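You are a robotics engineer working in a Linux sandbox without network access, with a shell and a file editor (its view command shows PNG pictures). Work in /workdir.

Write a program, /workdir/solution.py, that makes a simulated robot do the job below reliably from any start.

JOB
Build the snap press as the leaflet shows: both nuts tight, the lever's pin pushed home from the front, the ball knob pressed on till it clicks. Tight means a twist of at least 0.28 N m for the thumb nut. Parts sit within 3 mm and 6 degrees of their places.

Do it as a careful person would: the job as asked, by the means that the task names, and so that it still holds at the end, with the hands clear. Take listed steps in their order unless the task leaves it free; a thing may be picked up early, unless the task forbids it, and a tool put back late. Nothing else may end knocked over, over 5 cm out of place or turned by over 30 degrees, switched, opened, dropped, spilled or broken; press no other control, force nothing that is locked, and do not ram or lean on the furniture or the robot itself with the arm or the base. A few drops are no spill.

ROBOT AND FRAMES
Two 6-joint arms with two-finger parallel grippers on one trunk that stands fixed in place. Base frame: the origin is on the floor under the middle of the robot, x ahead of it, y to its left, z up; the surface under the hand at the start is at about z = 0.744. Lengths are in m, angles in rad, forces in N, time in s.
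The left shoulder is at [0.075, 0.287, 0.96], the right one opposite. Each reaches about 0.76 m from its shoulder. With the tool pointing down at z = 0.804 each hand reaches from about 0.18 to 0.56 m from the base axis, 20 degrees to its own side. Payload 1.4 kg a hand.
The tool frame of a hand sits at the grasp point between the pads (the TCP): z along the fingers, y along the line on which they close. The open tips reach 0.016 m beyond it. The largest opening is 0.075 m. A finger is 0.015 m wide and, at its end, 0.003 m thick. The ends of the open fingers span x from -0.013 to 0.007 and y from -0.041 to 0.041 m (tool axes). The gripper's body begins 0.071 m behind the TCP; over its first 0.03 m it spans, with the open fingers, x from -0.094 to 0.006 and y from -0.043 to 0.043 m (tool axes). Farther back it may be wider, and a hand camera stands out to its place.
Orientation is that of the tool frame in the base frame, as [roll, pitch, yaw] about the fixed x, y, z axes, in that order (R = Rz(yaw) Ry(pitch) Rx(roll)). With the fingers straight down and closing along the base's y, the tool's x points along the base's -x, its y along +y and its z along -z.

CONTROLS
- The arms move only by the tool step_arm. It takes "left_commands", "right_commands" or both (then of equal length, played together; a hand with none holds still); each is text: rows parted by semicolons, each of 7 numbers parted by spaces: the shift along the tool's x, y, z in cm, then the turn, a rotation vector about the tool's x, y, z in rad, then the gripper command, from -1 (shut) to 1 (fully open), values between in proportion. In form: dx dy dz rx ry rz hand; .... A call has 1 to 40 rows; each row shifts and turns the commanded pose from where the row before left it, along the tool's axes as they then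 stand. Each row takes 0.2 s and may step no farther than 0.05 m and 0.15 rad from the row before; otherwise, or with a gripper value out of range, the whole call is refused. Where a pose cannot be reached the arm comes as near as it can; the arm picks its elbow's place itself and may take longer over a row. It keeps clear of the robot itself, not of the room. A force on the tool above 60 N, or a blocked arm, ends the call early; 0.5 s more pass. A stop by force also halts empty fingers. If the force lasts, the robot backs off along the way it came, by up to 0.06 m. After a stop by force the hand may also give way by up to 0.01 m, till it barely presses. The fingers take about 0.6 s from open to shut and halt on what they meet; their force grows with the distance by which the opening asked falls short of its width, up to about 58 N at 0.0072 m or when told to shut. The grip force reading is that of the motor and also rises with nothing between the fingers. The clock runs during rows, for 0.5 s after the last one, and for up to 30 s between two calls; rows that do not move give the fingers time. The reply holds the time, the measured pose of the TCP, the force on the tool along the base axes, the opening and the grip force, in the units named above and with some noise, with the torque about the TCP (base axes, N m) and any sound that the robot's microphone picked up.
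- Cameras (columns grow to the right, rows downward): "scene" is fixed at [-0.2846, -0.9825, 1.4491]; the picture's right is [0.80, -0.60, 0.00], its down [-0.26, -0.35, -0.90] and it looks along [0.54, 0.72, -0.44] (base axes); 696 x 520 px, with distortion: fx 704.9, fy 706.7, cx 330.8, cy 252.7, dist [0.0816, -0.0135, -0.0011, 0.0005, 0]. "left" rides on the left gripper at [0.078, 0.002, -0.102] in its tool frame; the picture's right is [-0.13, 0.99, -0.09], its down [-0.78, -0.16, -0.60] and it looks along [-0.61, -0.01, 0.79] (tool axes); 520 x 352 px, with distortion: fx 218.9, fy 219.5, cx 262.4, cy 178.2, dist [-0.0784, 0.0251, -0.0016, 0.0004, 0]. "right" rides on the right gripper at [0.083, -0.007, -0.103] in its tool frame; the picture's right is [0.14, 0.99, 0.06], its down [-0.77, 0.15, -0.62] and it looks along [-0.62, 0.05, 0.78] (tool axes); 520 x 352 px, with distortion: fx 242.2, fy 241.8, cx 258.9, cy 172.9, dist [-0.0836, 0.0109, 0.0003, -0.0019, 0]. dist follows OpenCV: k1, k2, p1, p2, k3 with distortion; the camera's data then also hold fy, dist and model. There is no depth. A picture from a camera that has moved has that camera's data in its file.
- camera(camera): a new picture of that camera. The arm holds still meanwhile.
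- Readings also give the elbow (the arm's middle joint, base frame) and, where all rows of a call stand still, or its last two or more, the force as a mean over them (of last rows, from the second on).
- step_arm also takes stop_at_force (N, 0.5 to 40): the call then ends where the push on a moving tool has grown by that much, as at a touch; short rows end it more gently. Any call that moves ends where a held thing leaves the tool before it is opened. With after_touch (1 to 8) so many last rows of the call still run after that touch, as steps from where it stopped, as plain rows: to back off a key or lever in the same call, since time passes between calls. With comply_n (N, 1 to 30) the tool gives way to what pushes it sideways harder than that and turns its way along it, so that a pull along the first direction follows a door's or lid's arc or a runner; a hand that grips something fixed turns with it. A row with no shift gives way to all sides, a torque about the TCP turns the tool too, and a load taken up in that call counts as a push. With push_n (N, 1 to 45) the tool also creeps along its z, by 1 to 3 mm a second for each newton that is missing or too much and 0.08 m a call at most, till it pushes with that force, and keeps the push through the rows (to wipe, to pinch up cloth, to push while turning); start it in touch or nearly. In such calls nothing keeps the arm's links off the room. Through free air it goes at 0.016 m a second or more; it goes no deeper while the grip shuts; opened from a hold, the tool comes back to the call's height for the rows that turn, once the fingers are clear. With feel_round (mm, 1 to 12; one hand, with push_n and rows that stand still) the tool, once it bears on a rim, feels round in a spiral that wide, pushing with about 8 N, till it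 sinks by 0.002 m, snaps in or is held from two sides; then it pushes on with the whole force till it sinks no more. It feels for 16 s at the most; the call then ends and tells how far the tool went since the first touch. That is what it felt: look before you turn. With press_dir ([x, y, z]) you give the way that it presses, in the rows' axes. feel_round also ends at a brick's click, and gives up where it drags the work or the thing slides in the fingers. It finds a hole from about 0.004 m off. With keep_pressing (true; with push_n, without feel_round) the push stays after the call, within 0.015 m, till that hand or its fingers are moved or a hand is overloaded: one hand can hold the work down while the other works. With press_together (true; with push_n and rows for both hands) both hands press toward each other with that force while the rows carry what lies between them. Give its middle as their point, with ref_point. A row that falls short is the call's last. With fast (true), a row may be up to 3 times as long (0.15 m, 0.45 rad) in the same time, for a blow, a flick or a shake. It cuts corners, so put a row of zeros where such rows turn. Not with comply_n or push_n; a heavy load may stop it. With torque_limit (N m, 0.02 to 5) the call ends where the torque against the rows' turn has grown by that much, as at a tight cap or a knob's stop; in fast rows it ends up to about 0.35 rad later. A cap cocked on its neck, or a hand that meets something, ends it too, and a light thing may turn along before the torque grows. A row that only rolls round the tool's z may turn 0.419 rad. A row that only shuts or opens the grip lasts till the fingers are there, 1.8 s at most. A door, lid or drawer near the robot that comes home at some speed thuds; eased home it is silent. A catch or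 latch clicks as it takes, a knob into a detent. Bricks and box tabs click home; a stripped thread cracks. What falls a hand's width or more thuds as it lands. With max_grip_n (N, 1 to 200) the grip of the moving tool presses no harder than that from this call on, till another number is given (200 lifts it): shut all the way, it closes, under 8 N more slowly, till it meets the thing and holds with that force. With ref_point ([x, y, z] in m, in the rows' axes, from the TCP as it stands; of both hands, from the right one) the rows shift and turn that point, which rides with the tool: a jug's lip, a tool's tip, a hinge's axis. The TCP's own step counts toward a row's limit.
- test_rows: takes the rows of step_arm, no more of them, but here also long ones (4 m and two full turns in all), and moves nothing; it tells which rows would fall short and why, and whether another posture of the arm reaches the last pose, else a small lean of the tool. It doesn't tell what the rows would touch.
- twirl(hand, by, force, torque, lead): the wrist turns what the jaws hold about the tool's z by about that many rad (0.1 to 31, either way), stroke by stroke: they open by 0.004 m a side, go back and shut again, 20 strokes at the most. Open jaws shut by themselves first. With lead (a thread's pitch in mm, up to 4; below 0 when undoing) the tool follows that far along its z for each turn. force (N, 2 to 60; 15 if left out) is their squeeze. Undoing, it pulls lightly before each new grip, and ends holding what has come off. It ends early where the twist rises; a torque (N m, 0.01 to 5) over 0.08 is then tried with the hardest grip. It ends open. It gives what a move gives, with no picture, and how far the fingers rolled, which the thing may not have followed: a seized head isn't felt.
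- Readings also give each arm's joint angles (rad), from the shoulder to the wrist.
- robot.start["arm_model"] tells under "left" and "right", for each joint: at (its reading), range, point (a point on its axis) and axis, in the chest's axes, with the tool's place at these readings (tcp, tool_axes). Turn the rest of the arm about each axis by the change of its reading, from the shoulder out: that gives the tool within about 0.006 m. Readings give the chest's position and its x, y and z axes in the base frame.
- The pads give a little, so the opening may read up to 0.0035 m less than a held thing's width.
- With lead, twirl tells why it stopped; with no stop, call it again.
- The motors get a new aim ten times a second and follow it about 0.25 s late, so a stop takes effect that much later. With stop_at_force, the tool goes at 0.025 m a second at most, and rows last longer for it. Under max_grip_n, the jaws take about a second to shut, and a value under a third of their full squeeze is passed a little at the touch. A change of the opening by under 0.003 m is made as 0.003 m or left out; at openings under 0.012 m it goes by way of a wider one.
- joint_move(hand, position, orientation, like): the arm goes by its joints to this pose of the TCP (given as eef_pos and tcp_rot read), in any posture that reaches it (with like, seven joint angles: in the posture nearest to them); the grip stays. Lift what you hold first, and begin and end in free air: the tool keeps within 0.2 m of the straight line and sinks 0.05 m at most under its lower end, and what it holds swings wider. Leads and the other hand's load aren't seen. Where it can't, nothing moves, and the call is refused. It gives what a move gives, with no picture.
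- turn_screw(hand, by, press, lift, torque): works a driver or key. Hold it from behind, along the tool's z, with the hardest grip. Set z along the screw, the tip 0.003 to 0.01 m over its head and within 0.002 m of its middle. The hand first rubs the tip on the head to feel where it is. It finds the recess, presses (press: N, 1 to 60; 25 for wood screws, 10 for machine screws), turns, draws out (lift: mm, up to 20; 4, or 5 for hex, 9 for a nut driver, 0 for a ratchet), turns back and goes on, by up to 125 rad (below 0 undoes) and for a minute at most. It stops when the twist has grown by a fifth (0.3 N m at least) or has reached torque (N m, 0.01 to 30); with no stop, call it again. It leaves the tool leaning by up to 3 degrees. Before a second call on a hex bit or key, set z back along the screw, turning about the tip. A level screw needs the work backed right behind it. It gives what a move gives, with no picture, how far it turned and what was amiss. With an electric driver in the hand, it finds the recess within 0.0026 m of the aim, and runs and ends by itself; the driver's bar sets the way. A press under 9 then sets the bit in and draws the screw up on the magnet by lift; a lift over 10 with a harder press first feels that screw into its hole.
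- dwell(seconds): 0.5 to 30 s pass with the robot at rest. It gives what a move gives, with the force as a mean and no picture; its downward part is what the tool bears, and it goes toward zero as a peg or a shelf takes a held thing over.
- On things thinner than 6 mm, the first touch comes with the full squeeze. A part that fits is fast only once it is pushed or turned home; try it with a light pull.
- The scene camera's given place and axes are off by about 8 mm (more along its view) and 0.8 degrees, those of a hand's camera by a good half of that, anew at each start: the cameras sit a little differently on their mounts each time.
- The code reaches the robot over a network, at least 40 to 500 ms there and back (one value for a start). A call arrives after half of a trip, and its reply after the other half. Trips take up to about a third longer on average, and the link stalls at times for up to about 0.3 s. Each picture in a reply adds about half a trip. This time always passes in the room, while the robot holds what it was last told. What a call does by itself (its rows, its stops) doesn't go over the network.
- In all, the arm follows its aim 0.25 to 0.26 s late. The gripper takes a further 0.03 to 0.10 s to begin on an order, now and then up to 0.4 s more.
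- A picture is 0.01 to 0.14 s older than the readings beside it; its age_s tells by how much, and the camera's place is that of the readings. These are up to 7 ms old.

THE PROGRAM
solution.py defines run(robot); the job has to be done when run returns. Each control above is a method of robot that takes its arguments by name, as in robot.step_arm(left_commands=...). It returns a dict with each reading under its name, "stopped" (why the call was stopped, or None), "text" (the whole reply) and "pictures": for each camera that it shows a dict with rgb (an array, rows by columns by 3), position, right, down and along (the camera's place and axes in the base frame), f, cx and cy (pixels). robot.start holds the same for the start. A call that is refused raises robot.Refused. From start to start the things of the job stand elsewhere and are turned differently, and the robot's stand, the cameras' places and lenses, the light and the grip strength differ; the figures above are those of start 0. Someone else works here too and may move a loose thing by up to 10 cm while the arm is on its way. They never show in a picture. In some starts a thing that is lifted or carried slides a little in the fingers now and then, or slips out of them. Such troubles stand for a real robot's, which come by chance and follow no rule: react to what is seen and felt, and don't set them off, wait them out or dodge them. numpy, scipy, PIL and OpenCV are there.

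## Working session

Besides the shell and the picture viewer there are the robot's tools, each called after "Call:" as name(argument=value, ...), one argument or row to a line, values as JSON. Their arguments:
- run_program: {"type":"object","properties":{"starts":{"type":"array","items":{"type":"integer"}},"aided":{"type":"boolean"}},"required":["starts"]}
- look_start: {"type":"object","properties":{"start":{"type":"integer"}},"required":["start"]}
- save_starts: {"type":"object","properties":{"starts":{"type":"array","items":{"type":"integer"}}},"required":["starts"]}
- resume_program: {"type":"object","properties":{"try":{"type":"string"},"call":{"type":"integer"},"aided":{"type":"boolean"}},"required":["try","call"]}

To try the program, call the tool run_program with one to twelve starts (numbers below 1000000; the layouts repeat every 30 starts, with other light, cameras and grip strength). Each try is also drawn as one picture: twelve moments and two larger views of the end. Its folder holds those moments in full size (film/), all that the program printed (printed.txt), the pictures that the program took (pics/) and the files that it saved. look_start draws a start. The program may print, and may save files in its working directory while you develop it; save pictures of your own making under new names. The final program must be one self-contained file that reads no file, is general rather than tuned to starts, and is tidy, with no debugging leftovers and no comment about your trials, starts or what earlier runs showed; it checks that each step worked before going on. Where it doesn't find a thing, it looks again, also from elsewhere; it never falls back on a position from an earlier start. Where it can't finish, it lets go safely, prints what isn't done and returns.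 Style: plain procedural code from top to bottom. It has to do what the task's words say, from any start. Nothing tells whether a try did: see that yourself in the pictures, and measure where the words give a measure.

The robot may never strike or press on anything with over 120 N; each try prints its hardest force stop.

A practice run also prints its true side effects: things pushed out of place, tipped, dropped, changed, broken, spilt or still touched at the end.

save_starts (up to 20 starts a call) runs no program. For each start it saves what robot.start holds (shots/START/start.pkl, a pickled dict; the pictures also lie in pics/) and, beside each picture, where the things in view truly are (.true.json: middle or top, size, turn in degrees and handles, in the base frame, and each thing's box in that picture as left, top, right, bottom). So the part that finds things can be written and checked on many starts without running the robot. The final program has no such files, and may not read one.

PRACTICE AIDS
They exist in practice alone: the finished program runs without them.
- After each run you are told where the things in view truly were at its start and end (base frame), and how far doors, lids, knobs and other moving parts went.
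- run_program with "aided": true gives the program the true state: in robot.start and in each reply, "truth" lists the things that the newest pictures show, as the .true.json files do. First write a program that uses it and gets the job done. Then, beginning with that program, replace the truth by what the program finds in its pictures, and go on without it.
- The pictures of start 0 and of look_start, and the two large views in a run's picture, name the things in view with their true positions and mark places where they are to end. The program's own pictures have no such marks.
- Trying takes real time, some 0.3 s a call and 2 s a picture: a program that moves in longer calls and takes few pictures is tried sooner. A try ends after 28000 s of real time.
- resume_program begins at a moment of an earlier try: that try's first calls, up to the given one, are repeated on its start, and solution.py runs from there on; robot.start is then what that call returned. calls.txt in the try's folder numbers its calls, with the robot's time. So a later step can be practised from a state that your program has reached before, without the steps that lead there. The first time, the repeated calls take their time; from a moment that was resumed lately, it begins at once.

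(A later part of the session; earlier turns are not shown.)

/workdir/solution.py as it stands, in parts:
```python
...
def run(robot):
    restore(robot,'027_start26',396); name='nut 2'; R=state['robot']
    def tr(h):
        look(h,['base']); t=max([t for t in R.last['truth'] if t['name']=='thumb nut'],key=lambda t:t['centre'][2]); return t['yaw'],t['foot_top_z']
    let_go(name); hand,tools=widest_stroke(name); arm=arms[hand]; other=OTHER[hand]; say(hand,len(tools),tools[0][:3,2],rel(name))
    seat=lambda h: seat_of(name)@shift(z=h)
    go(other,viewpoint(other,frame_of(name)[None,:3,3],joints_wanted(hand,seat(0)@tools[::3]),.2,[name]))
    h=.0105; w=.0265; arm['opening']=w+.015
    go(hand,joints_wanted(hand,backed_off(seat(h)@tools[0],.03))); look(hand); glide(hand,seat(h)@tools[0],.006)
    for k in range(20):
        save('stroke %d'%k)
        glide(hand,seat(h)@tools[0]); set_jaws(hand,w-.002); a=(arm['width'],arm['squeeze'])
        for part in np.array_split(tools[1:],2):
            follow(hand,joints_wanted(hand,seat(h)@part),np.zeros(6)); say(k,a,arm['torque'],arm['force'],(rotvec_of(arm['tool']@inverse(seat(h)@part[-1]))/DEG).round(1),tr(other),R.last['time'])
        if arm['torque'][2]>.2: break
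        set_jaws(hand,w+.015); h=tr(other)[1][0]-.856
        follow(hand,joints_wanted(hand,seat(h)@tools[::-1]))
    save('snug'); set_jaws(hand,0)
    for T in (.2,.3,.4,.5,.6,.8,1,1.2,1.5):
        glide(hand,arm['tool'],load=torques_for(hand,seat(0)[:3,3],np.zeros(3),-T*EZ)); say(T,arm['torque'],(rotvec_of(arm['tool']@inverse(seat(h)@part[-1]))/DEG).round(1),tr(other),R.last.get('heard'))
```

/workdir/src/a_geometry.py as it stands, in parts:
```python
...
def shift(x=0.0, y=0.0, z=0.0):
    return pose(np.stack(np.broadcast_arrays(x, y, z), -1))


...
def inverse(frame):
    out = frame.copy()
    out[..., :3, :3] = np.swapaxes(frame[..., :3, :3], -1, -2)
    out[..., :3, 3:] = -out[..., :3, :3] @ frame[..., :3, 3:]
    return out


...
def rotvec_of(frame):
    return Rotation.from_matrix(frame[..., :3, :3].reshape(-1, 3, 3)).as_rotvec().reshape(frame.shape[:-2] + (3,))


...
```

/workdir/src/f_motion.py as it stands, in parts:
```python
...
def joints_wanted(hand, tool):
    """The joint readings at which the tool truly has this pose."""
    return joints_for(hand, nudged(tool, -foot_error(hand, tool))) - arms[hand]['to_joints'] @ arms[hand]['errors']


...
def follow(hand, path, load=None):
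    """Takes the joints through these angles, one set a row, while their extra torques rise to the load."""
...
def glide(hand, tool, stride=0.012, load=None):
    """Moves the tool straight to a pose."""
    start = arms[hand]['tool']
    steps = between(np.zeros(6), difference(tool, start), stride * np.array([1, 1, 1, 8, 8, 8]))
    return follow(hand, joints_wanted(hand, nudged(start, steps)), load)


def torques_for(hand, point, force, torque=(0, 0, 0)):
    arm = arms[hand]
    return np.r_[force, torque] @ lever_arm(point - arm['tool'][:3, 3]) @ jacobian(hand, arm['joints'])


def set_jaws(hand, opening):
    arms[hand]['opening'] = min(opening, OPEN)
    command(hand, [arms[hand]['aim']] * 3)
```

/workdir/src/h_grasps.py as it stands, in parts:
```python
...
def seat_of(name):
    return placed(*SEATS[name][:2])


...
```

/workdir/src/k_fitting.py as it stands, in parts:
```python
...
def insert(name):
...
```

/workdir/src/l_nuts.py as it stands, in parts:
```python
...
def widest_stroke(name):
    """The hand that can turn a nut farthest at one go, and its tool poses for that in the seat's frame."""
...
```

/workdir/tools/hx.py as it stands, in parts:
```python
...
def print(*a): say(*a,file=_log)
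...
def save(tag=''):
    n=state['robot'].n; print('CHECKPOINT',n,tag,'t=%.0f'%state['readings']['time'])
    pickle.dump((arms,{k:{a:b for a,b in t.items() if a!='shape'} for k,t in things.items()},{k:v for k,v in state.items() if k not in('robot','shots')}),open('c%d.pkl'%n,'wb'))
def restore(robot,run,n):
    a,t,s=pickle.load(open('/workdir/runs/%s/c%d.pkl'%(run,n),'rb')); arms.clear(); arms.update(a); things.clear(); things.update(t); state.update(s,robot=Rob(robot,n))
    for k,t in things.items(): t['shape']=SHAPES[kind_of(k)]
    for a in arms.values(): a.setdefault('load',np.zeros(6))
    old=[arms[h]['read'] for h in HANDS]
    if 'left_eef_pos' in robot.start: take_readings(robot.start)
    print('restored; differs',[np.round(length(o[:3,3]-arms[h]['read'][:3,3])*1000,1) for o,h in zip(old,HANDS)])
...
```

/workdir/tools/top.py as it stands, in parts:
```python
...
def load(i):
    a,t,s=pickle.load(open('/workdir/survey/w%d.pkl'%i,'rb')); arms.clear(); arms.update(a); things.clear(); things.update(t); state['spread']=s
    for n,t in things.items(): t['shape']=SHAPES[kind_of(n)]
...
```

```bash
cd /workdir; cat src/i_looking.py src/j_handling.py src/k_fitting.py src/l_nuts.py
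```

```text
# ---------------------------------------------------------------- looking

ROUGH = ('leaflet', 'parts board', 'other board')
VIEWS = {'left': ((-0.07, 0.17, 0), (-0.05, 0.31, 0), (0.04, 0.33, 20)), 'right': ((-0.05, -0.22, 0), (0.04, -0.31, 20), (-0.03, -0.42, 8))}


def go(hand, joints):
    stops = free_way(hand, joints)
    if stops is None:
        raise Trouble('the %s arm finds no free way' % hand)
    if not follow(hand, through(stops, STRIDE)):
        raise Trouble('the %s arm was stopped' % hand)


def park(hand):
    if not held_by(hand) and np.abs(arms[hand]['joints'] - PARKED[hand]).max() > 0.1:
        go(hand, PARKED[hand])


def look(hand, names=None):
    """Takes a picture and fits things to it."""
    shot = develop(hand, state['robot'].camera(camera=hand)['pictures'][hand])
    if not held_by(hand):
        fit_fingers(shot)
    refit([shot], names)
    return shot


def refit(shots, names=None):
    now = state['readings']
    for shot in shots:
        take_readings(shot['readings'])
        shot['grippers'] = gripper_solids('left') + gripper_solids('right')
        shot['camera'] = camera_frame(shot['hand'])
        for name in present() if names is None else names:
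            if kind_of(name) not in ROUGH and shot['seen'].get(name, 0) <= 0.4:
                if (fit_thing(shot, name) or 1) <= 0.4 and name == 'base':
                    slots = arms[shot['hand']]['slots'][PLAY]
                    state['spread'][slots, slots] += np.square([0.003] + [0.002] * 3 + [0.008] * 3)
                    fit_thing(shot, name)
    take_readings(now)


def viewpoint(hand, points, beside=None, nearest=0.11, without=()):
    """A posture from which the camera sees the points well; given the other arm's postures, also from another side than it."""
    arm, centre, count = arms[hand], points.mean(0), 2500
    tools = pointing(*RANDOM.uniform((-110, -10, -60), (110, 70, 60), (count, 3)).T)
    distances = nearest + RANDOM.uniform(0, 0.4, count) ** 2
    rays = unit(RANDOM.uniform((-0.7, -0.45, 1), (0.7, -0.1, 1), (count, 3))) * distances[:, None]
    tools = pose(centre) @ tools @ pose(-apply(arm['mount'], rays))
    joints, eyes = joints_wanted(hand, tools), (tools @ arm['mount'])[:, :3, 3]
    merit = (room_to_move(joints) > 0.08) / distances / (6 + length(joints - arm['joints']))
    if beside is not None:
        merit *= length(np.cross(unit(eyes - centre), unit(camera_frame(OTHER[hand])[:3, 3] - centre)))
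    merit[merit > 0] *= ramp(gaps_of(hand, joints[merit > 0], arm['opening'], beside=beside)[0].min(1), 0.018, 0.03)
    best = np.argsort(-merit)[:40]
    bodies = all_bodies(without) + gripper_solids(OTHER[hand])
    merit = merit[best] * [0.1 + np.mean(depth_behind(eyes[k], points, bodies, 2) < 0.003) for k in best]
    return joints[best[merit.argmax()]] if merit.max() > 0 else None


def look_from(hand, x, y, pitch):
    """A view from high up, given from the middle of the base."""
    place = np.maximum(frame_of('base')[:2, 3] + (x, y), (0.25, -1))
    heading = np.arctan2(*(place - FOOT[hand][:2])[::-1]) / DEG
    go(hand, within_reach(joints_for(hand, shift(*place, table_height() + 0.2) @ pointing(heading / 3, pitch))))
    return look(hand)


def meet_base(hand):
    """Looks for the base from the start, then from further places."""
    side, shots = np.sign(FOOT[hand][1]), []
    arms[hand]['opening'] = OPEN
    for x, y in ((0.31, 0.11), (0.36, 0.1), (0.33, 0.17), (0.27, 0.1), (0.38, 0.13)):
        goal = joints_for(hand, shift(x, 0.03 + side * y, 0.98) @ pointing(-side * 15, 12))
        follow(hand, between(arms[hand]['joints'], goal, STRIDE))
        shots.append(look(hand, []))
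        if len(shots) > 1 and find_base(hand, shots[-2:]):
            refit(shots)
            return shots
    raise Trouble('the base is not to be seen')


def find_on(name, board, height, shots):
    middle = frame_of(board)[:2, 3] - frame_of('base')[:2, 3]
    half = np.abs(frame_of(board)[:2, 1]) * (SHAPES[board]['high'][1] - 22) * MM + 0.005
    find(name, shots, middle - half, middle + half, 0.02, height=height, yaws=[0])


def survey():
    left, right = meet_base('left'), meet_base('right')
    ahead = (-6, -2, 2, 6)
    find('leaflet 1', left + right, (0.06, -0.12), (0.18, 0.06), 0, yaws=ahead)
    left += [look_from('left', *view) for view in VIEWS['left']]
    right += [look_from('right', *view) for view in VIEWS['right']]
    find('leaflet 2', right, (0, -0.76), (0.2, -0.62), 0, yaws=ahead)
    for name in ('spring 1', 'spring 2'):
        find(name, right, (-0.14, -0.45), (0.06, -0.1), 0, height=24, yaws=[0])
    middle = (frame_of('spring 1') + frame_of('spring 2'))[:2, 3] / 2 - frame_of('base')[:2, 3]
    find('peg board', right, middle - (0.02, 0.05), middle + (0.02, 0.05), 0)
    find('rack', right, (-0.02, -0.4), (0.15, -0.15), 0)
    for name in ('nut 1', 'nut 2'):
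        find_on(name, 'peg board', 24, right)
    for name in ('lower die', 'ram', 'pin'):
        find_on(name, 'rack', 36, right)
    find('parts board', left, (-0.15, 0.12), (0.1, 0.42))
    find('other board', right, (-0.18, -0.65), (0.08, -0.38))
    refit(left + right)
    find('head', left, (-0.2, -0.1), (0.3, 0.5), 0.08)
    for name in ('guide bar', 'lever', 'die table'):
        find(name, left, (-0.2, 0), (0.3, 0.5))
    for name in ('fence', 'knob'):
        find(name, right, (-0.2, -0.55), (0.3, 0))
    refit(left + right)


def find_near(name, shots, spot, reach):
    middle = spot[:2] - frame_of('base')[:2, 3]
    find(name, shots, middle - reach, middle + reach, 0.08)
    if name not in present():
        return False
    for shot in shots:
        shot['seen'].pop(name, None)
    refit(shots, [name])
    things[name]['lost'] = max(shot['seen'].get(name, 0) for shot in shots) < 0.45
    print('find_near', name, [round(shot['seen'].get(name, 0), 2) for shot in shots], frame_of(name)[:3, 3])
    return not things[name]['lost']


def seek(name):
    """Finds a thing that is no longer where it was: from nearby, else all over the table."""
    spot, shots = np.r_[frame_of(name if name in things else 'base')[:2, 3], table_height() + 0.03], []
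    free = [hand for hand in HANDS if not held_by(hand)]
    hand = min(free, key=lambda hand: length(spot - FOOT[hand]))
    park(OTHER[hand])
    for distance in (0.2, 0.22, 0.3):
        arms[hand]['opening'] = OPEN
        view = viewpoint(hand, spot[None], nearest=distance)
        if view is not None:
            go(hand, view)
            shots.append(look(hand))
            if find_near(name, shots, spot, 0.65 * distance):
                return
    for hand in free:
        park(OTHER[hand])
        shots += [look_from(hand, *view) for view in VIEWS[hand]]
    if not find_near(name, shots, frame_of('base')[:3, 3] + 0.05 * EX, np.array([0.25, 0.55])):
        raise Trouble('the %s is not to be seen' % name)


# ---------------------------------------------------------------- taking and setting down


def approach(name, hand, grasp, width):
    """Brings the open fingers round a thing, looking on the way whether it is still there."""
    arm = arms[hand]
    for distance, play, least in ((0.09, 0.015, 0.4), (0.035, JAW_PLAY, 0.35), (0.005, JAW_PLAY, 0.25)):
        arm['opening'] = min(width + 2 * play, OPEN)
        tool = backed_off(frame_of(name) @ grasp, distance)
        if distance > 0.01:
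            go(hand, within_reach(joints_wanted(hand, tool)) if distance > 0.05 else joints_wanted(hand, tool))
        else:
            glide(hand, backed_off(tool, 0.017), 0.006)
            glide(hand, tool, 0.006)
        if look(hand)['seen'].get(name, 1) <= least:
            things[name]['lost'] = True
            glide(hand, backed_off(arm['tool'], max(0.035 - distance, 0)), 0.008)
            raise Trouble('the %s is not where it was' % name)
    for _ in range(3):
        if length((frame_of(name) @ grasp - arm['tool'])[:3, 3]) > 0.002:
            glide(hand, frame_of(name) @ grasp, 0.003)


def grip(name, hand, grasp, width):
    arm, thing = arms[hand], things[name]
    set_jaws(hand, 0)
    print('grip', name, hand, 'w %.1f %.1f s %.3f' % (width * 1000, arm['width'] * 1000, things[name]['size']), (difference(inverse(arm['tool']) @ frame_of(name), inverse(grasp)) * 1000).round(1)[:3])
    if not -0.004 < arm['width'] - width < 0.002:
        set_jaws(hand, width + 2 * JAW_PLAY)
        glide(hand, backed_off(arm['tool'], 0.035), 0.008)
        loosen(name, doubt_of(3, 1, 2, 4))
        raise Trouble('the fingers missed the ' + name)
    if name == 'die table' and abs(arm['width'] - 0.052 * thing['size']) < 0.002:
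        fuse(slopes_of(name)[6:], np.log([(arm['width'] + 0.00085) / 0.052 / thing['size']]), 0.002)
    slopes = tool_slopes(hand, frame_of(name)[:3, 3])
    slopes[:6], slopes[6] = 0, slopes_of(name)[6]
    frame = nudged(inverse(grasp), difference(inverse(arm['tool']) @ frame_of(name), inverse(grasp)) * (1, 0, 1, 0, 1, 0))
    believe(name, arm['tool'] @ frame, thing['size'], slopes, np.array([1, 0.4, 1, 10, 20, 10, 0]) * MM, hand)


def watch(name, hands):
    """Looks how a held thing sits in the fingers and by the press."""
    built = [other for other in SEATS if other in things and things[other]['built']]
    loosen(name, doubt_of(0.05, 0.05, 0.1, 0.1))
    for hand in hands:
        shot = look(hand, ['base'] + built[-4:] + [name])
        for slide in (0.003, 0.008):
            if shot['seen'].get(name, 1) <= 0.4 and hand == things[name]['hand']:
                loosen(name, slide * np.array([1, 0.1, 1, 4, 25, 4, 0]))
                refit([shot], [name])
                print('slid?', name, shot['seen'][name])


def pick_up(name):
    if name not in present():
        seek(name)
    cost, hand, grasp, width = choose_grasp(name)
    print('pick', name, hand, round(cost, 1))
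    if np.isinf(cost):
        raise Trouble('no grasp reaches the ' + name)
    park(OTHER[hand])
    approach(name, hand, grasp, width)
    grip(name, hand, grasp, width)
    glide(hand, pose(lift_for(name)) @ arms[hand]['tool'], 0.005, np.zeros(6))
    watch(name, [hand])


def let_go(name):
    hand = things[name]['hand']
    arm = arms[hand]
    glide(hand, arm['tool'], load=np.zeros(6))
    believe(name, frame_of(name), things[name]['size'], slopes_of(name), doubt_of(1, 1, 1.5, 1.5))
    set_jaws(hand, arm['width'] + 2 * JAW_PLAY)
    glide(hand, backed_off(arm['tool'], 0.035), 0.008)
    return look(hand)['seen'].get(name, 1) > 0.4


def put_down(name, frame):
    hand = things[name]['hand']
    go(hand, joints_wanted(hand, tool_for(name, shift(z=0.02) @ frame)))
    watch(name, [hand])
    for height in (0.008, -0.003):
        glide(hand, tool_for(name, shift(z=height) @ frame), 0.004, np.zeros(6))
    let_go(name)


def tool_for(name, frame):
    return frame @ inverse(things[name]['frame'])


def ready_for_seat(name):
    """Whether the held thing can reach its seat; if not, it is set down for a better grasp."""
    hand = things[name]['hand']
    grasp, width = inverse(things[name]['frame'])[None], np.array([arms[hand]['width']])
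    (cost,), (tool,) = costs_at_seat(name, hand, grasp, width)
    print('carry', name, round(cost, 1))
    if cost > 2.5:
        _, places, onward = onward_costs(name, True)
        costs, tools = costs_at(name, hand, places, 0.02 * EZ, grasp, width)
        best = (costs[:, 0] + onward).argmin()
        if costs[best, 0] + onward[best] < 2 * cost:
            put_down(name, tools[best, 0] @ things[name]['frame'])
            return False
        if np.isinf(cost):
            raise Trouble('the %s cannot be set down' % name)
    things[name]['frame'] = inverse(tool) @ seat_of(name)
    return True


# ---------------------------------------------------------------- fitting parts
# The joints stick and slip by more than the parts' clearance. So a part is leaned, set down short of
# its opening and dragged across it: its edge dips in, and the opening guides it.

PEGS = ('lower die', 'ram', 'lever', 'pin')
LEAN = 5 * DEG


def leading_end(name):
    return scaled(shift(z=things[name]['shape']['low'][2]), things[name]['size'])


def offset_of(name):
    """How far the leading end of a part is from its place, in the seat's axes."""
    return (inverse(seat_of(name) @ leading_end(name)) @ frame_of(name) @ leading_end(name))[:3, 3]


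def over_seat(name, offset, lean=(0, 0, 0)):
    return tool_for(name, seat_of(name) @ leading_end(name) @ pose(offset, lean) @ inverse(leading_end(name)))


def move_part(name, offset, lean=(0, 0, 0), force=None):
    hand, point = things[name]['hand'], (frame_of(name) @ leading_end(name))[:3, 3]
    glide(hand, over_seat(name, offset, lean), 0.004, None if force is None else torques_for(hand, point, seat_of(name)[:3, :3] @ force))
    print('      ', (np.array(offset) * 1000).round(1), force, (offset_of(name) * 1000).round(1), rel(name)[3:].round(1), arms[hand]['force'])
    return offset_of(name)


def ways_across(name, mouth):
    """The directions in which a part can be dragged, each with its lean, the best first."""
    hand, kind = things[name]['hand'], kind_of(name)
    ways = (turn(EZ, (45, 135, 225, 315)) if kind == 'die table' else ROUND[::2] if PINCHES[kind][0] is ROUND else TWO_WAYS)[:, :3, 0]
    leans = np.cross(EZ, ways) * (LEAN if kind in PEGS else -LEAN)
    joints = joints_wanted(hand, over_seat(name, mouth * EZ, leans))
    gaps = gaps_of(hand, joints, arms[hand]['width'], [name])[0].min(1)
    in_plane = np.abs(ways @ (inverse(things[name]['frame'])[:3, 1]))
    order = np.argsort(in_plane - 10 * np.minimum(room_to_move(joints), 0.1) - 300 * np.minimum(gaps, 0.003))
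    return [(ways[k], leans[k]) for k in order[:4] if k == order[0] or room_to_move(joints[k]) > -0.05]


def drag_in(name, mouth, way, lean, hands):
    side, hover = np.cross(EZ, way), (mouth + 0.004) * EZ - 0.003 * way
    move_part(name, offset_of(name) * (1, 1, 0) + (mouth + 0.008) * EZ, lean, np.zeros(3))
    move_part(name, hover + 0.002 * EZ, lean)
    watch(name, hands)
    for _ in range(4):
        miss = move_part(name, hover, lean) - hover
        if abs(miss @ side) < 0.0006 and length(miss) < 0.002:
            break
    aside = np.zeros(3)
    for step in range(9):
        offset = move_part(name, (mouth - 0.001) * EZ + (step - 3) * MM * way + aside, lean, 0.45 * step * way - 2.5 * EZ)
        aside -= 0.5 * side * (offset @ side)
        if offset[2] < mouth - 0.004 or offset @ way > 0.003:
            break
    return length(offset[:2]) < 0.005 and sink(name, mouth - 0.009, 3)


def sink(name, level, tries):
    """Lowers a part that has found its opening, rocking it and pressing harder where it sticks."""
    offset, stuck = offset_of(name), 0
    centre, lowest = np.clip(offset[:2], -0.001, 0.001), offset[2]
    while offset[2] > level + 0.002 and stuck < tries:
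        rock = min(stuck, 3) * np.array([np.cos(2.4 * stuck), np.sin(2.4 * stuck), (-1) ** stuck])
        offset = move_part(name, (*centre, max(level, offset[2] - 0.015)), rock * DEG, rock * (0.4, 0.4, 0) - 1.5 * stuck * EZ)
        stuck, lowest = (0, offset[2]) if offset[2] < lowest - 0.0015 else (stuck + 1, lowest)
    return stuck < tries


def call_other_eye(name, mouth):
    """Brings the free hand's camera to the part; gives the hands that see it."""
    hand, form = things[name]['hand'], things[name]['shape']
    other = OTHER[hand]
    points = apply(frame_of(name), form['rim'][form['rim'][:, 2] < form['low'][2] + 20, :3] * MM)
    beside = joints_wanted(hand, over_seat(name, np.outer((0, mouth / 2, mouth + 0.01), EZ)))
    view = None if held_by(other) else viewpoint(other, points, beside, 0.12 + form['high'][1] * 0.5 * MM, [name])
    if view is None:
        return [hand]
    go(other, view)
    return [hand, other]


def insert(name):
    hand, mouths = things[name]['hand'], np.array(SEATS[name][2]) * things[name]['size'] * MM
    hands = [hand]
    go(hand, joints_wanted(hand, over_seat(name, (mouths[0] + 0.018) * EZ)))
    watch(name, hands)
    move_part(name, (mouths[0] + 0.008) * EZ)
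    for mouth in mouths[kind_of(name) in ('spring', 'guide bar'):]:
        ways = ways_across(name, mouth)
        for attempt in range(9):
            if attempt == 8 or not sink(name, mouth + 0.008, 6):
                move_part(name, (mouths[0] + 0.02) * EZ, force=EZ)
                raise Trouble('the %s does not go in' % name)
            if attempt == 2:
                move_part(name, (mouth + 0.008) * EZ, force=np.zeros(3))
                hands = call_other_eye(name, mouth)
            if offset_of(name)[2] < mouth - 0.006 or drag_in(name, mouth, *ways[attempt % len(ways)], hands):
                break
        print('entered', name, attempt + 1)
    if not sink(name, 0, 8) and offset_of(name)[2] > 0.004:
        move_part(name, (mouths[0] + 0.02) * EZ, force=EZ)
        raise Trouble('the %s sticks' % name)
    move_part(name, offset_of(name) - 0.002 * EZ, force=-2 * EZ)


def is_seated(name):
    return length(offset_of(name)) < 0.003 and frame_of(name)[:3, 2] @ seat_of(name)[:3, 2] > np.cos(6 * DEG)


def build_in(name):
    for _ in range(7):
        try:
            if name not in things or not things[name]['hand']:
                pick_up(name)
            park(OTHER[things[name]['hand']])
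            if ready_for_seat(name):
                insert(name)
                seen = let_go(name)
                print('placed', name, seen, rel(name).round(1))
                things[name]['built'] = True
                believe_on(name, *SEATS[name][:2], doubt_of(0.3, 0.3, 0.3, 0.3))
                return
        except Trouble as trouble:
            print('TROUBLE', trouble)
    raise Trouble('the %s is not fitted' % name)


# ---------------------------------------------------------------- the nuts

TIGHT = 0.28
STROKE = turn(EZ, -np.arange(0, 600, 7.5))


def widest_stroke(name):
    """The hand that can turn a nut farthest at one go, and its tool poses for that in the seat's frame."""
    strokes = []
    for hand in HANDS:
        grasps, widths, _ = grasps_of(name, hand)
        for grasp, width in zip(grasps, widths):
            tools = STROKE @ grasp
            costs = cost_of(name, hand, seat_of(name) @ tools, np.full(len(tools), width + 3 * JAW_PLAY), 0.012 * EZ)
            for run in np.split(np.arange(len(tools)), np.flatnonzero(costs > 1.2)):
                if len(run) > 3:
                    strokes.append((len(run) * (2 - costs[run[1:]].mean()), hand, tools[run[1:]]))
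    if not strokes:
        raise Trouble('neither hand can turn the ' + name)
    return max(strokes, key=lambda stroke: stroke[0])[1:]
```

```bash
cd /workdir; cat tools/hx.py tools/lib.py tools/driver.py tools/ed.py tools/sum.py tools/mm.py tools/top.py tools/p1.py tools/par.sh
```

```text
"""dev harness: counts calls, saves annotated pictures and checkpoints"""
import os; os.environ['OMP_NUM_THREADS']='1'
import lib
from lib import *
_log=open('log.txt','w',1); say=print
def print(*a): say(*a,file=_log)
lib.print=print
class Rob:
    def __init__(s,r,n=0): s.r=r; s.n=n; s.start=r.start; s.Refused=r.Refused; s.truth={}; s.last=None
    def __getattr__(s,k):
        f=getattr(s.r,k)
        def g(**a):
            o=f(**a); s.n+=1; s.last=o
            for t in o.get('truth') or []: s.truth[t['name']]=t
            if k!='camera':
                ex=[l for l in o['text'].split('\n') if l and 'joints allow' not in l and not l.startswith(('time','left_','right_','chest','stops so far','head pan'))]
                if ex or o['stopped']: print('   [%d]'%s.n,o['stopped'] or '',' | '.join(ex)[:300])
            return o
        return g
_look=lib.look
QUIET=[0]
def look(hand,names=None):
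    s=_look(hand,names); n=state['robot'].n
    pickle.dump(dict(hand=hand,picture=state['robot'].last['pictures'][hand],readings=state['readings'],arms=arms,spread=np.float32(state['spread']),things={k:{a:b for a,b in t.items() if a!='shape'} for k,t in things.items()},seen=s['seen']),open('s%04d.pkl'%n,'wb'))
    if things: cv2.imwrite('a%04d%s.jpg'%(n,hand[0]),draw(s,2),[1,88])
    if not QUIET[0]: print('   look',n,hand[0],' '.join('%s%.0f%s'%(k[:2],v*100,'!'*int(s['jolted'][k])) for k,v in s['seen'].items()))
    return s
lib.look=look
def save(tag=''):
    n=state['robot'].n; print('CHECKPOINT',n,tag,'t=%.0f'%state['readings']['time'])
    pickle.dump((arms,{k:{a:b for a,b in t.items() if a!='shape'} for k,t in things.items()},{k:v for k,v in state.items() if k not in('robot','shots')}),open('c%d.pkl'%n,'wb'))
def restore(robot,run,n):
    a,t,s=pickle.load(open('/workdir/runs/%s/c%d.pkl'%(run,n),'rb')); arms.clear(); arms.update(a); things.clear(); things.update(t); state.update(s,robot=Rob(robot,n))
    for k,t in things.items(): t['shape']=SHAPES[kind_of(k)]
    for a in arms.values(): a.setdefault('load',np.zeros(6))
    old=[arms[h]['read'] for h in HANDS]
    if 'left_eef_pos' in robot.start: take_readings(robot.start)
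    print('restored; differs',[np.round(length(o[:3,3]-arms[h]['read'][:3,3])*1000,1) for o,h in zip(old,HANDS)])
TN={'die table':'die table','fence':'edge fence','guide bar':'guide bar','head':'press head','lever':'press lever','knob':'ball knob','rack':'pin rack','peg board':'peg board','parts board':'parts board','spring':'return spring','nut':'thumb nut','lower die':'lower die','pin':'pivot pin','ram':'ram'}
def rel(name):
    """pose of a thing against its seat, mm and degrees"""
    d=difference(inverse(seat_of(name))@frame_of(name),pose()); return np.r_[d[:3]*1000,d[3:]/DEG].round(2)
lib.rel=rel; lib.save=save
"""dev: loads the source parts into one namespace"""
import glob,pickle,sys,time,os
for _f in sorted(glob.glob('/workdir/src/*.py')): exec(compile(open(_f).read(),_f,'exec'))
np.set_printoptions(precision=3,suppress=True,linewidth=200)
def tile(ims,n,path='/workdir/view/a.png'):
    ims=list(ims)
    while len(ims)%n: ims.append(ims[0]*0)
    cv2.imwrite(path,np.vstack([np.hstack(ims[i:i+n]) for i in range(0,len(ims),n)]))
def survey_shots(i): return pickle.load(open('/workdir/survey/%d.pkl'%i,'rb'))
def readpose(r,h): return pose(r[h+'_eef_pos'],Rotation.from_euler('xyz',r[h+'_tcp_rot']).as_rotvec())
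def campose(p):
    M=np.eye(4); u,_,v=np.linalg.svd(np.c_[p['right'],p['down'],p['along']]); M[:3,:3]=u@v; M[:3,3]=p['position']; return M
def truth_of(S):
    out=[]
    for p in S:
        for t in p.get('truth') or []:
            if not any(o['name']==t['name'] and np.linalg.norm(np.subtract(o['centre'],t['centre']))<0.01 for o in out): out.append(t)
    return out
def draw(shot,k=2,names=None,extra=None):
    im=cv2.resize(np.uint8(np.clip(shot['rgb'][:,:,::-1],0,255)),None,fx=k,fy=k,interpolation=cv2.INTER_CUBIC)
    def dots(u,col):
        for a in u: cv2.circle(im,tuple(np.round(((a+.5)*k-.5)*8).astype(int).tolist()),5,col,-1,cv2.LINE_AA,3)
    for n in (present() if names is None else names):
        t=things[n]; e=visible_edges(shot,t['shape']['edges'],frame_of(n),t['size'],all_bodies())
        if len(e): dots(outline(e,inverse(shot['camera'])@frame_of(n),t['size'],shot['f'])[1],(0,255,255) if shot['seen'].get(n,1)>0.4 else (255,0,255))
    if extra is not None: dots(extra,(255,255,0))
    return np.ascontiguousarray(im[::-1,::-1])
class Fake: pass
def fake_begin(S):
    r=Fake(); r.start=dict(S[0]['state'],pictures={'left':S[0],'right':S[1]}); begin(r)
def plot(series,w=520,h=260,title=''):
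    im=np.full((h,w,3),255,np.uint8); lo=min(np.min(y) for y,_,_ in series); hi=max(np.max(y) for y,_,_ in series)+1e-9
    cv2.line(im,(0,int(h-10-(0-lo)/(hi-lo)*(h-20))),(w,int(h-10-(0-lo)/(hi-lo)*(h-20))),(220,220,220))
    for y,c,t in series:
        P=np.c_[np.linspace(5,w-5,len(y)),h-10-(np.array(y)-lo)/(hi-lo)*(h-20)].astype(np.int32); cv2.polylines(im,[P],False,[(0,0,255),(0,160,0),(255,0,0),(200,0,200),(0,170,220),(0,0,0)][c],t,cv2.LINE_AA)
    cv2.putText(im,'%s %.1f..%.1f'%(title,lo,hi),(4,12),0,.45,(0,0,0)); return im
import json
def ckpt(run,n):
    a,t,s=pickle.load(open('/workdir/runs/%s/c%d.pkl'%(run,n),'rb')); arms.clear(); arms.update(a); things.clear(); things.update(t); state.update(s)
    for k,t in things.items(): t['shape']=SHAPES[kind_of(k)]
def picture(path):
    p=json.load(open(path[:-4]+'.json')); p['rgb']=cv2.imread(path)[:,:,::-1]; return p
def loadshot(run,n):
    d=pickle.load(open('/workdir/runs/%s/s%04d.pkl'%(run,n),'rb')); arms.clear(); arms.update(d['arms']); things.clear(); things.update(d['things']); state.update(spread=np.float64(d['spread'])+1e-11*np.eye(len(d['spread'])),readings=d['readings'])
    for k,t in things.items(): t['shape']=SHAPES[kind_of(k)]
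    s=develop(d['hand'],d['picture']); s['grippers']=gripper_solids('left')+gripper_solids('right'); s['was']=d['seen']; return s
import sys; sys.path.insert(0,'/workdir/tools')
from hx import *
def run(robot):
    t0=time.time(); begin(Rob(robot))
    try:
        survey()
        for name in list(SEATS)[:8]:
            save(name)
            build_in(name)
    except Trouble as e: say(e)
    except Exception:
        import traceback; say(traceback.format_exc()[-900:])
    save('end'); say(time.time()-t0)
import glob
def sub(a,b,count=1):
    hits=[f for f in sorted(glob.glob('/workdir/src/*.py')) if a in open(f).read()]
    n=sum(open(f).read().count(a) for f in hits)
    if n!=count: print('!! %d matches: %s'%(n,a[:70])); return
    for f in hits: s=open(f).read(); open(f,'w').write(s.replace(a,b))
def func(text):
    """replaces the top-level function of the same name"""
    import re
    text=text.strip('\n')+'\n\n\n'; name=re.match(r'def (\w+)',text).group(1)
    for f in sorted(glob.glob('/workdir/src/*.py')):
        s=open(f).read(); m=re.search(r'^def %s\(.*?(?=^\S|\Z)'%name,s,re.S|re.M)
        if m: open(f,'w').write(s[:m.start()]+text+s[m.end():]); return
    print('!! no function',name)
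"""short summary of logs: sum.py RUN [from-part]"""
import sys,glob,re
for d in sorted(glob.glob('/workdir/runs/%s*'%sys.argv[1]),key=lambda d:int(d.split('start')[1])):
    out='== '+d.split('/')[-1]; name='#'
    for l in open(d+'/log.txt'):
        if l.startswith('   ') and not l.startswith('   ['): continue
        l=re.sub(' +',' ',l.strip()).replace('[ ','[').replace(' ]',']')
        m=re.match(r'CHECKPOINT (\d+) (.*) t=(\d+)',l)
        if m: name=m[2]; out+='\n%s %s t%s:'%m.groups(); continue
        if l.startswith(('grip','carry')) and len(sys.argv)<3: continue
        out+=' '+l.replace(name+' ','').replace('pick ','').replace('left','L').replace('right','R').replace('entered ','in').replace('placed True ','')[:130]+';'
    print(out)
"""mm.py RUN scale cols [crop x0,y0,x1,y1] n n n : montage of annotated pictures"""
import sys,glob,cv2,numpy as np
run,k,cols=sys.argv[1],float(sys.argv[2]),int(sys.argv[3]); a=sys.argv[4:]; crop=None; ims=[]
for x in a:
    if ',' in x: crop=eval(x); continue
    if '_start' in x: run=x; continue
    f=min(glob.glob('/workdir/runs/%s/a[0-9]*.jpg'%run),key=lambda f:abs(int(f[-9:-5])-int(x))) if x.isdigit() else '/workdir/runs/%s/%s'%(run,x); im=cv2.imread(f)
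    if crop: im=im[crop[1]:crop[3],crop[0]:crop[2]]
    im=cv2.resize(im,None,fx=k,fy=k,interpolation=cv2.INTER_AREA if k<1 else cv2.INTER_CUBIC); cv2.putText(im,x,(3,13),0,.45,(0,255,0)); ims.append(im)
while len(ims)%cols: ims.append(ims[0]*0)
cv2.imwrite('/workdir/view/a.png',np.vstack([np.hstack(ims[i:i+cols]) for i in range(0,len(ims),cols)]))
from lib import *
def load(i):
    a,t,s=pickle.load(open('/workdir/survey/w%d.pkl'%i,'rb')); arms.clear(); arms.update(a); things.clear(); things.update(t); state['spread']=s
    for n,t in things.items(): t['shape']=SHAPES[kind_of(n)]
COL=dict(green=(60,140,40),white=(200,120,120),dark=(30,30,30),yellow=(0,170,220),red=(0,0,230),steel=(150,150,150),wood=(80,130,190),paper=(200,200,200))
def topview(k=420):
    im=np.full((int(.62*k),int(1.15*k),3),255,np.uint8)
    px=lambda P:np.c_[(0.62-P[:,1])*k,(0.8-P[:,0])*k].astype(int)
    for h in HANDS:
        for r in(.48,.61,.67): cv2.circle(im,tuple(px(FOOT[h][None])[0].tolist()),int(r*k),(235,220,220),1)
    for n in present():
        t=things[n]
        for u in px(apply(frame_of(n),t['shape']['edges'][:,:3]*MM*t['size'])): cv2.circle(im,tuple(u.tolist()),6 if n=='knob' else 0,COL[t['shape']['colour']],-1)
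    return im
if __name__=='__main__':
    ims=[]
    for i in eval(sys.argv[1]):
        load(i); im=topview(330); cv2.putText(im,str(i),(4,14),0,.5,(0,0,0)); cv2.rectangle(im,(0,0),im.shape[1::-1],(0,0,0)); ims.append(im)
    tile(ims,5)
from top import *
PARK={'left':shift(0.3,0.28,1.03)@pointing(),'right':shift(0.3,-0.34,1.03)@pointing()}
def put(h,q): arms[h]['joints']=q; correct(np.zeros(len(state['spread'])))
for i in eval(sys.argv[1]):
    load(i); t0=time.time(); out=[]
    for h in HANDS: put(h,joints_for(h,PARK[h])); arms[h]['opening']=0
    for n in SEATS:
        things['head']['lost']=list(SEATS).index(n)<7
        c,h,G,w,re=choose_grasp(n)
        T=frame_of(n)@G
        out.append('%s:%s%.0f%s%.1f'%(n[:2],h[0].upper(),np.arccos(-T[2,2])/DEG,'*' if re else '/',c))
        if n=='lever':
            T=costs_at_seat(n,h,G[None],np.array([w]))[1][0]; put(h,joints_wanted(h,T)); arms[h]['width']=w
            believe(n,seat_of(n),things[n]['size'],slopes_of('base'),doubt_of(0,0,0,0),h)
        else: things[n]['frame']=seat_of(n)
        if n=='pin':
            h=things['lever']['hand']; believe_on('lever',*SEATS['lever'][:2],doubt_of(0,0,0,0)); put(h,joints_for(h,PARK[h]))
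    print(i,'%.0fs'%(time.time()-t0),' '.join(out),flush=True)
#!/bin/bash
# par.sh script  : runs even and odd layouts side by side
export OMP_NUM_THREADS=1 OPENBLAS_NUM_THREADS=1; cd /workdir/tools
python $1 "range(0,30,2)" $2 > /tmp/o0 2>&1 & python $1 "range(1,30,2)" $2 > /tmp/o1 2>&1; wait; cat /tmp/o0 /tmp/o1 | sort -s -n -k1,1
```

```bash
cd /workdir; sed -i "s/R.last\['time'\]/state['readings']['time']/; s/R.last.get('heard')/state['readings']['text'][-80:]/" solution.py; tail -5 runs/028_start26/printed.txt; tail -5 runs/028_start26/log.txt
```

```text
  File "solution.py", line 16, in run
    follow(hand,joints_wanted(hand,seat(h)@part),np.zeros(6)); say(k,a,arm['torque'],arm['force'],(rotvec_of(arm['tool']@inverse(seat(h)@part[-1]))/DEG).round(1),tr(other),R.last['time'])
                                                                                                                                                                            ~~~~~~^^^^^^^^
KeyError: 'time'
restored; differs [np.float64(0.2), np.float64(0.2)]
   look 400 l ba42 sp51 pe80 ra72 nu74 nu61 lo39 ra58! pi68 he65 gu73 di63 fe80
   look 403 l ba59! pe73 ra72 nu66! nu49! ra21 he52! gu54! di60! kn67
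CHECKPOINT 404 stroke 0 t=545
   look 408 r ba65
```

Call:
resume_program(
  try="027_start26",
  call=396,
  aided=true,
)

```text
start 26: the program ran to its end; ended at 811 s after 207 calls; force stops 0; side effects: press nut0 is still touched; picture: runs/029_start26/film.png
truly, at the start (base frame, m): die table middle [0.613, 0.577, 0.754], turned -44.0 degrees; edge fence middle [0.676, -0.167, 0.76], turned 6.0 degrees; lower die middle [0.511, -0.029, 0.78], turned -156.0 degrees; return spring middle [0.425, -0.033, 0.793], turned -79.0 degrees; return spring middle [0.445, -0.136, 0.793], turned -79.0 degrees; guide bar middle [0.313, 0.458, 0.771], turned 71.0 degrees; ram middle [0.525, -0.137, 0.798], turned 148.0 degrees; press head middle [0.353, 0.29, 0.775], turned -178.0 degrees; press lever middle [0.433, 0.457, 0.774], turned 98.0 degrees; pivot pin middle [0.518, -0.083, 0.775], turned -31.0 degrees; thumb nut middle [0.435, -0.084, 0.776], turned -85.0 degrees; thumb nut middle [0.455, -0.188, 0.776], turned 155.0 degrees; ball knob middle [0.354, -0.091, 0.762], turned -107.0 degrees; cone spring middle [0.467, -0.382, 0.781], turned -65.0 degrees; tension disc middle [0.442, -0.328, 0.775], turned -65.0 degrees; peg board middle [0.483, -0.342, 0.763], turned -65.0 degrees
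truly, at the end (base frame, m): die table middle [0.458, 0.157, 0.771], turned -86.0 degrees; edge fence middle [0.495, 0.159, 0.777], turned 94.0 degrees; lower die middle [0.458, 0.157, 0.776], turned -121.0 degrees; return spring middle [0.455, 0.223, 0.788], turned 129.0 degrees; return spring middle [0.462, 0.091, 0.788], turned 93.0 degrees; guide bar middle [0.458, 0.157, 0.817], turned -87.0 degrees; ram middle [0.458, 0.157, 0.84], turned 172.0 degrees; press head middle [0.458, 0.157, 0.873], turned -87.0 degrees; pivot pin middle [0.517, -0.083, 0.775], turned -32.0 degrees; thumb nut middle [0.462, 0.091, 0.866], turned -144.0 degrees; thumb nut middle [0.455, -0.188, 0.776], turned 155.0 degrees; ball knob middle [0.354, -0.091, 0.762], turned -107.0 degrees; peg board middle [0.44, -0.11, 0.761], turned -79.0 degrees; pin rack middle [0.517, -0.083, 0.764], turned -83.0 degrees; leaflet middle [0.669, 0.181, 0.874], turned -86.0 degrees; parts board middle [0.417, 0.437, 0.756], turned -101.0 degrees
(0.0257, 14.2) [ 0.07 -0.07  0.04] [ 2.4 -1.   0.2] [1.  0.4 1. ] (101.0, [0.861, 0.874]) 727.5
14 (0.0257, 14.2) [-0.07 -0.16 -0.02] [1.5 0.2 0.1] [ 0.6 -0.5  1. ] (49.0, [0.861, 0.874]) 729.9
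15 (0.0254, 15.0) [-0.04 -0.12  0.03] [ 0.   0.1 -1.6] [0.6 0.1 0.6] (-4.0, [0.861, 0.873]) 740.1
15 (0.0254, 15.0) [0.05 0.13 0.04] [ 2.5 -0.8 -1. ] [ 0.3 -0.5  0.6] (-56.0, [0.861, 0.873]) 742.5
16 (0.0257, 15.0) [ 0.04 -0.06  0.02] [1.1 0.7 0.3] [0.8 0.1 0.4] (-110.0, [0.861, 0.873]) 752.5
16 (0.0257, 15.0) [-0.15 -0.18 -0.02] [1.7 0.8 0.6] [ 0.5 -0.4  1. ] (-162.0, [0.861, 0.873]) 754.8
17 (0.0254, 14.4) [0.14 0.32 0.03] [ 3.8 -2.2  0.2] [0.3 0.3 0.6] (146.0, [0.86, 0.873]) 765.5
17 (0.0254, 14.4) [0.16 0.19 0.03] [ 3.  -1.9 -0.2] [ 0.3 -0.4  0.8] (93.0, [0.86, 0.872]) 767.9
18 (0.0257, 10.9) [ 0.04 -0.04  0.03] [ 1.1 -1.2  1.8] [0.1 0.  0.8] (42.0, [0.86, 0.872]) 778.6
18 (0.0257, 10.9) [-0.03 -0.09  0.06] [ 1.2 -0.3  1. ] [ 0.1 -0.2  0.8] (-11.0, [0.86, 0.872]) 780.9
19 (0.0254, 14.2) [ 0.13 -0.07  0.03] [ 0.6 -0.5  0.7] [0.6 0.4 0.6] (-63.0, [0.86, 0.872]) 791.4
19 (0.0254, 14.2) [-0.22 -0.22 -0.01] [ 0.6 -0.2 -0.1] [0.1 0.2 1.2] (-115.0, [0.86, 0.872]) 793.8
0.2 [ 0.16  0.1  -0.02] [ -0.5  -0.  104.7] (-116.0, [0.86, 0.872]) 01, 0.0, 0.9599]
chest axes: [[1.0, 0.0, 0.0], [0.0, 1.0, 0.0], [0.0, 0.0, 1.0]]
0.3 [0.18 0.08 0.  ] [ -0.5  -0.  104. ] (-117.0, [0.86, 0.872]) 01, 0.0, 0.9599]
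chest axes: [[1.0, 0.0, 0.0], [0.0, 1.0, 0.0], [0.0, 0.0, 1.0]]
0.4 [ 0.11 -0.08  0.06] [ -0.4  -0.  102.8] (-118.0, [0.86, 0.872]) 01, 0.0, 0.9599]
chest axes: [[1.0, 0.0, 0.0], [0.0, 1.0, 0.0], [0.0, 0.0, 1.0]]
0.5 [-0.02 -0.08  0.04] [ -0.3  -0.  101.1] (-120.0, [0.86, 0.872]) 01, 0.0, 0.9599]
chest axes: [[1.0, 0.0, 0.0], [0.0, 1.0, 0.0], [0.0, 0.0, 1.0]]
0.6 [ 0.   -0.23  0.01] [-0.2  0.  98.8] (-122.0, [0.86, 0.872]) 01, 0.0, 0.9599]
chest axes: [[1.0, 0.0, 0.0], [0.0, 1.0, 0.0], [0.0, 0.0, 1.0]]
0.8 [ 0.15 -0.33 -0.02] [ 0.1  0.1 95. ] (-125.0, [0.859, 0.872]) 01, 0.0, 0.9599]
chest axes: [[1.0, 0.0, 0.0], [0.0, 1.0, 0.0], [0.0, 0.0, 1.0]]
1 [ 0.11 -0.34  0.03] [ 0.3  0.1 90.2] (-130.0, [0.859, 0.872]) 01, 0.0, 0.9599]
chest axes: [[1.0, 0.0, 0.0], [0.0, 1.0, 0.0], [0.0, 0.0, 1.0]]
1.2 [ 0.28 -0.29  0.06] [ 0.9  0.3 84.1] (-136.0, [0.859, 0.872]) 01, 0.0, 0.9599]
chest axes: [[1.0, 0.0, 0.0], [0.0, 1.0, 0.0], [0.0, 0.0, 1.0]]
1.5 [ 0.23 -0.7  -0.03] [ 1.7  0.4 76.2] (-144.0, [0.859, 0.872]) 01, 0.0, 0.9599]
chest axes: [[1.0, 0.0, 0.0], [0.0, 1.0, 0.0], [0.0, 0.0, 1.0]]
```

```bash
cd /workdir; head -42 runs/029_start26/printed.txt | sed -E 's/ +/ /g' | awk '{print $1,$(NF-3),$(NF-2),$(NF-1),$NF}' | tr '\n' ';'; ls runs/029_start26 | grep -v '^[asc][0-9]'; cd tools; python - <<E
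import pickle,glob
f=sorted(glob.glob('/workdir/runs/029_start26/s0*.pkl'))[-1]
d=pickle.load(open(f,'rb')); print(d['picture'].keys())
for t in d['readings'].get('truth') or []: 
    if t['name'] in('thumb nut','press head','guide bar'): print(t)
E
ls ../runs/029_start26/pics | tail -3; python mm.py 029_start26 0.6 2 408 600
```

```text
left 8.57 1.01 -0.07 -40.68];0 (126.0, [0.866, 0.878]) 549.6;0 (74.0, [0.866, 0.878]) 551.9;1 (21.0, [0.866, 0.878]) 562.3;1 (-31.0, [0.866, 0.878]) 564.7;2 (-83.0, [0.866, 0.878]) 574.9;2 (-135.0, [0.865, 0.878]) 577.2;3 (172.0, [0.865, 0.877]) 587.7;3 (119.0, [0.865, 0.877]) 590.1;4 (68.0, [0.865, 0.877]) 600.3;4 (15.0, [0.865, 0.877]) 602.6;5 (-37.0, [0.864, 0.877]) 612.9;5 (-90.0, [0.864, 0.877]) 615.2;6 (-142.0, [0.864, 0.876]) 625.6;6 (166.0, [0.864, 0.876]) 628.0;7 (113.0, [0.864, 0.876]) 638.2;7 (61.0, [0.864, 0.876]) 640.6;8 (9.0, [0.863, 0.876]) 650.8;8 (-44.0, [0.863, 0.876]) 653.1;9 (-96.0, [0.863, 0.875]) 663.6;9 (-149.0, [0.863, 0.875]) 666.0;10 (159.0, [0.863, 0.875]) 676.5;10 (107.0, [0.863, 0.875]) 678.9;11 (54.0, [0.862, 0.875]) 689.2;11 (1.0, [0.862, 0.875]) 691.5;12 (-50.0, [0.862, 0.874]) 702.1;12 (-103.0, [0.862, 0.874]) 704.5;13 (-155.0, [0.862, 0.874]) 714.7;13 (152.0, [0.862, 0.874]) 717.1;14 (101.0, [0.861, 0.874]) 727.5;14 (49.0, [0.861, 0.874]) 729.9;15 (-4.0, [0.861, 0.873]) 740.1;15 (-56.0, [0.861, 0.873]) 742.5;16 (-110.0, [0.861, 0.873]) 752.5;16 (-162.0, [0.861, 0.873]) 754.8;17 (146.0, [0.86, 0.873]) 765.5;17 (93.0, [0.86, 0.872]) 767.9;18 (42.0, [0.86, 0.872]) 778.6;18 (-11.0, [0.86, 0.872]) 780.9;19 (-63.0, [0.86, 0.872]) 791.4;19 (-115.0, [0.86, 0.872]) 793.8;0.2 0.872]) 01, 0.0, 0.9599];calls.txt
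film
film.png
log.txt
pics
printed.txt
solution.py
dict_keys(['position', 'right', 'down', 'along', 'f', 'cx', 'cy', 'fy', 'dist', 'model', 'age_s', 'rgb'])
{'name': 'guide bar', 'centre': [0.458, 0.157, 0.817], 'size': [0.166, 0.028, 0.011], 'yaw': -87.0, 'tilt': 0, 'foot_top_z': [0.811, 0.823]}
{'name': 'press head', 'centre': [0.458, 0.157, 0.873], 'size': [0.166, 0.028, 0.055], 'yaw': -87.0, 'tilt': 0, 'foot_top_z': [0.845, 0.9]}
{'name': 'thumb nut', 'centre': [0.462, 0.091, 0.866], 'size': [0.026, 0.026, 0.012], 'yaw': -144.0, 'tilt': 0, 'foot_top_z': [0.859, 0.872]}
{'name': 'thumb nut', 'centre': [0.455, -0.188, 0.776], 'size': [0.026, 0.026, 0.012], 'yaw': 155.0, 'tilt': 0, 'foot_top_z': [0.77, 0.782]}
652_right.png
654_right.json
654_right.png
```

View /workdir/view/a.png

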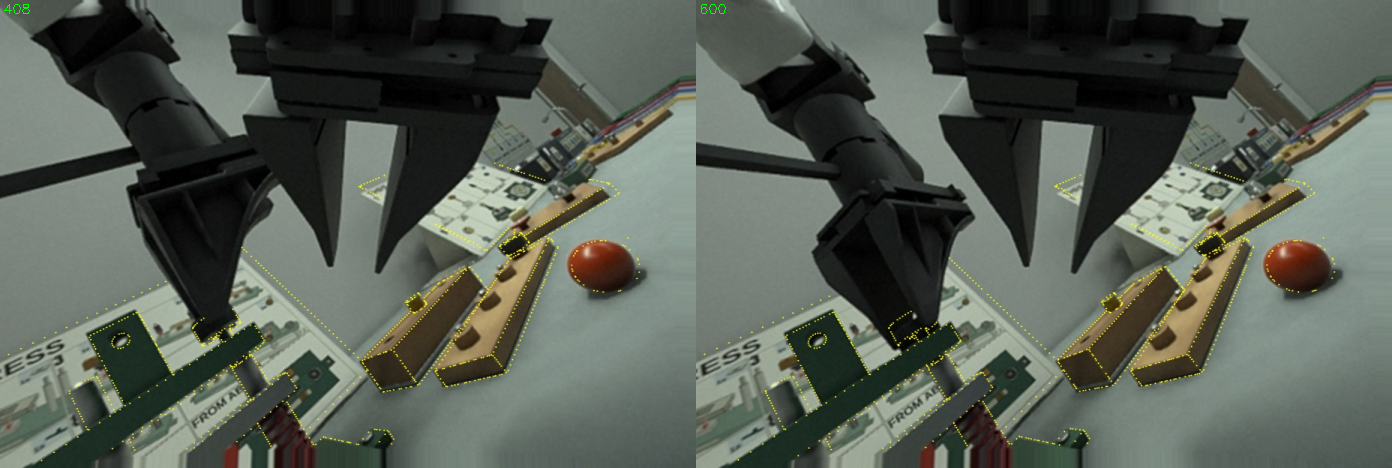

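```bash
cd /workdir; grep -a CHECKP runs/029_start26/log.txt | tail -2; N=$(grep -a "CHECKPOINT.*snug" runs/029_start26/log.txt | cut -d' ' -f2)
cat > solution.py <<E
import sys; sys.path.insert(0,'/workdir/tools')
from hx import *
def run(robot):
    restore(robot,'029_start26',$N); name='nut 2'; R=state['robot']
    def tr():
        t=max([t for t in R.last['truth'] if t['name']=='thumb nut'],key=lambda t:t['centre'][2]); return t['yaw'],t['foot_top_z'][0]
    def tr():
        R.camera(camera='right'); t=max([t for t in R.last['truth'] if t['name']=='thumb nut'],key=lambda t:t['centre'][2]); return t['yaw'],t['foot_top_z'][0]
    hand,tools=widest_stroke(name); arm=arms[hand]; other=OTHER[hand]
    seat=lambda h: seat_of(name)@shift(z=h)
    h=.003; w=.0265
    for k in range(8):
        save('stroke %d'%k)
        glide(hand,seat(h)@tools[0]); set_jaws(hand,w-.002); a=(arm['width'],arm['squeeze'])
        for part in np.array_split(tools[1:],5):
            follow(hand,joints_wanted(hand,seat(h)@part),np.zeros(6)); print(k,a,arm['torque'],(rotvec_of(arm['tool']@inverse(seat(h)@part[-1]))/DEG).round(1)[2],tr())
        set_jaws(hand,w+.015)
        follow(hand,joints_wanted(hand,seat(h)@tools[::-1]))
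    save('snug'); set_jaws(hand,0)
    for T in (.2,.3,.4,.5,.6,.8,1,1.2,1.5,1.5,1.5,2,2):
        glide(hand,arm['tool'],load=torques_for(hand,seat(0)[:3,3],np.zeros(3),-T*EZ)); print(T,arm['width'],arm['torque'],(rotvec_of(arm['tool']@inverse(seat(h)@part[-1]))/DEG).round(1)[2],tr())
E
```

```text
CHECKPOINT 575 stroke 19 t=787
CHECKPOINT 584 snug t=799
```

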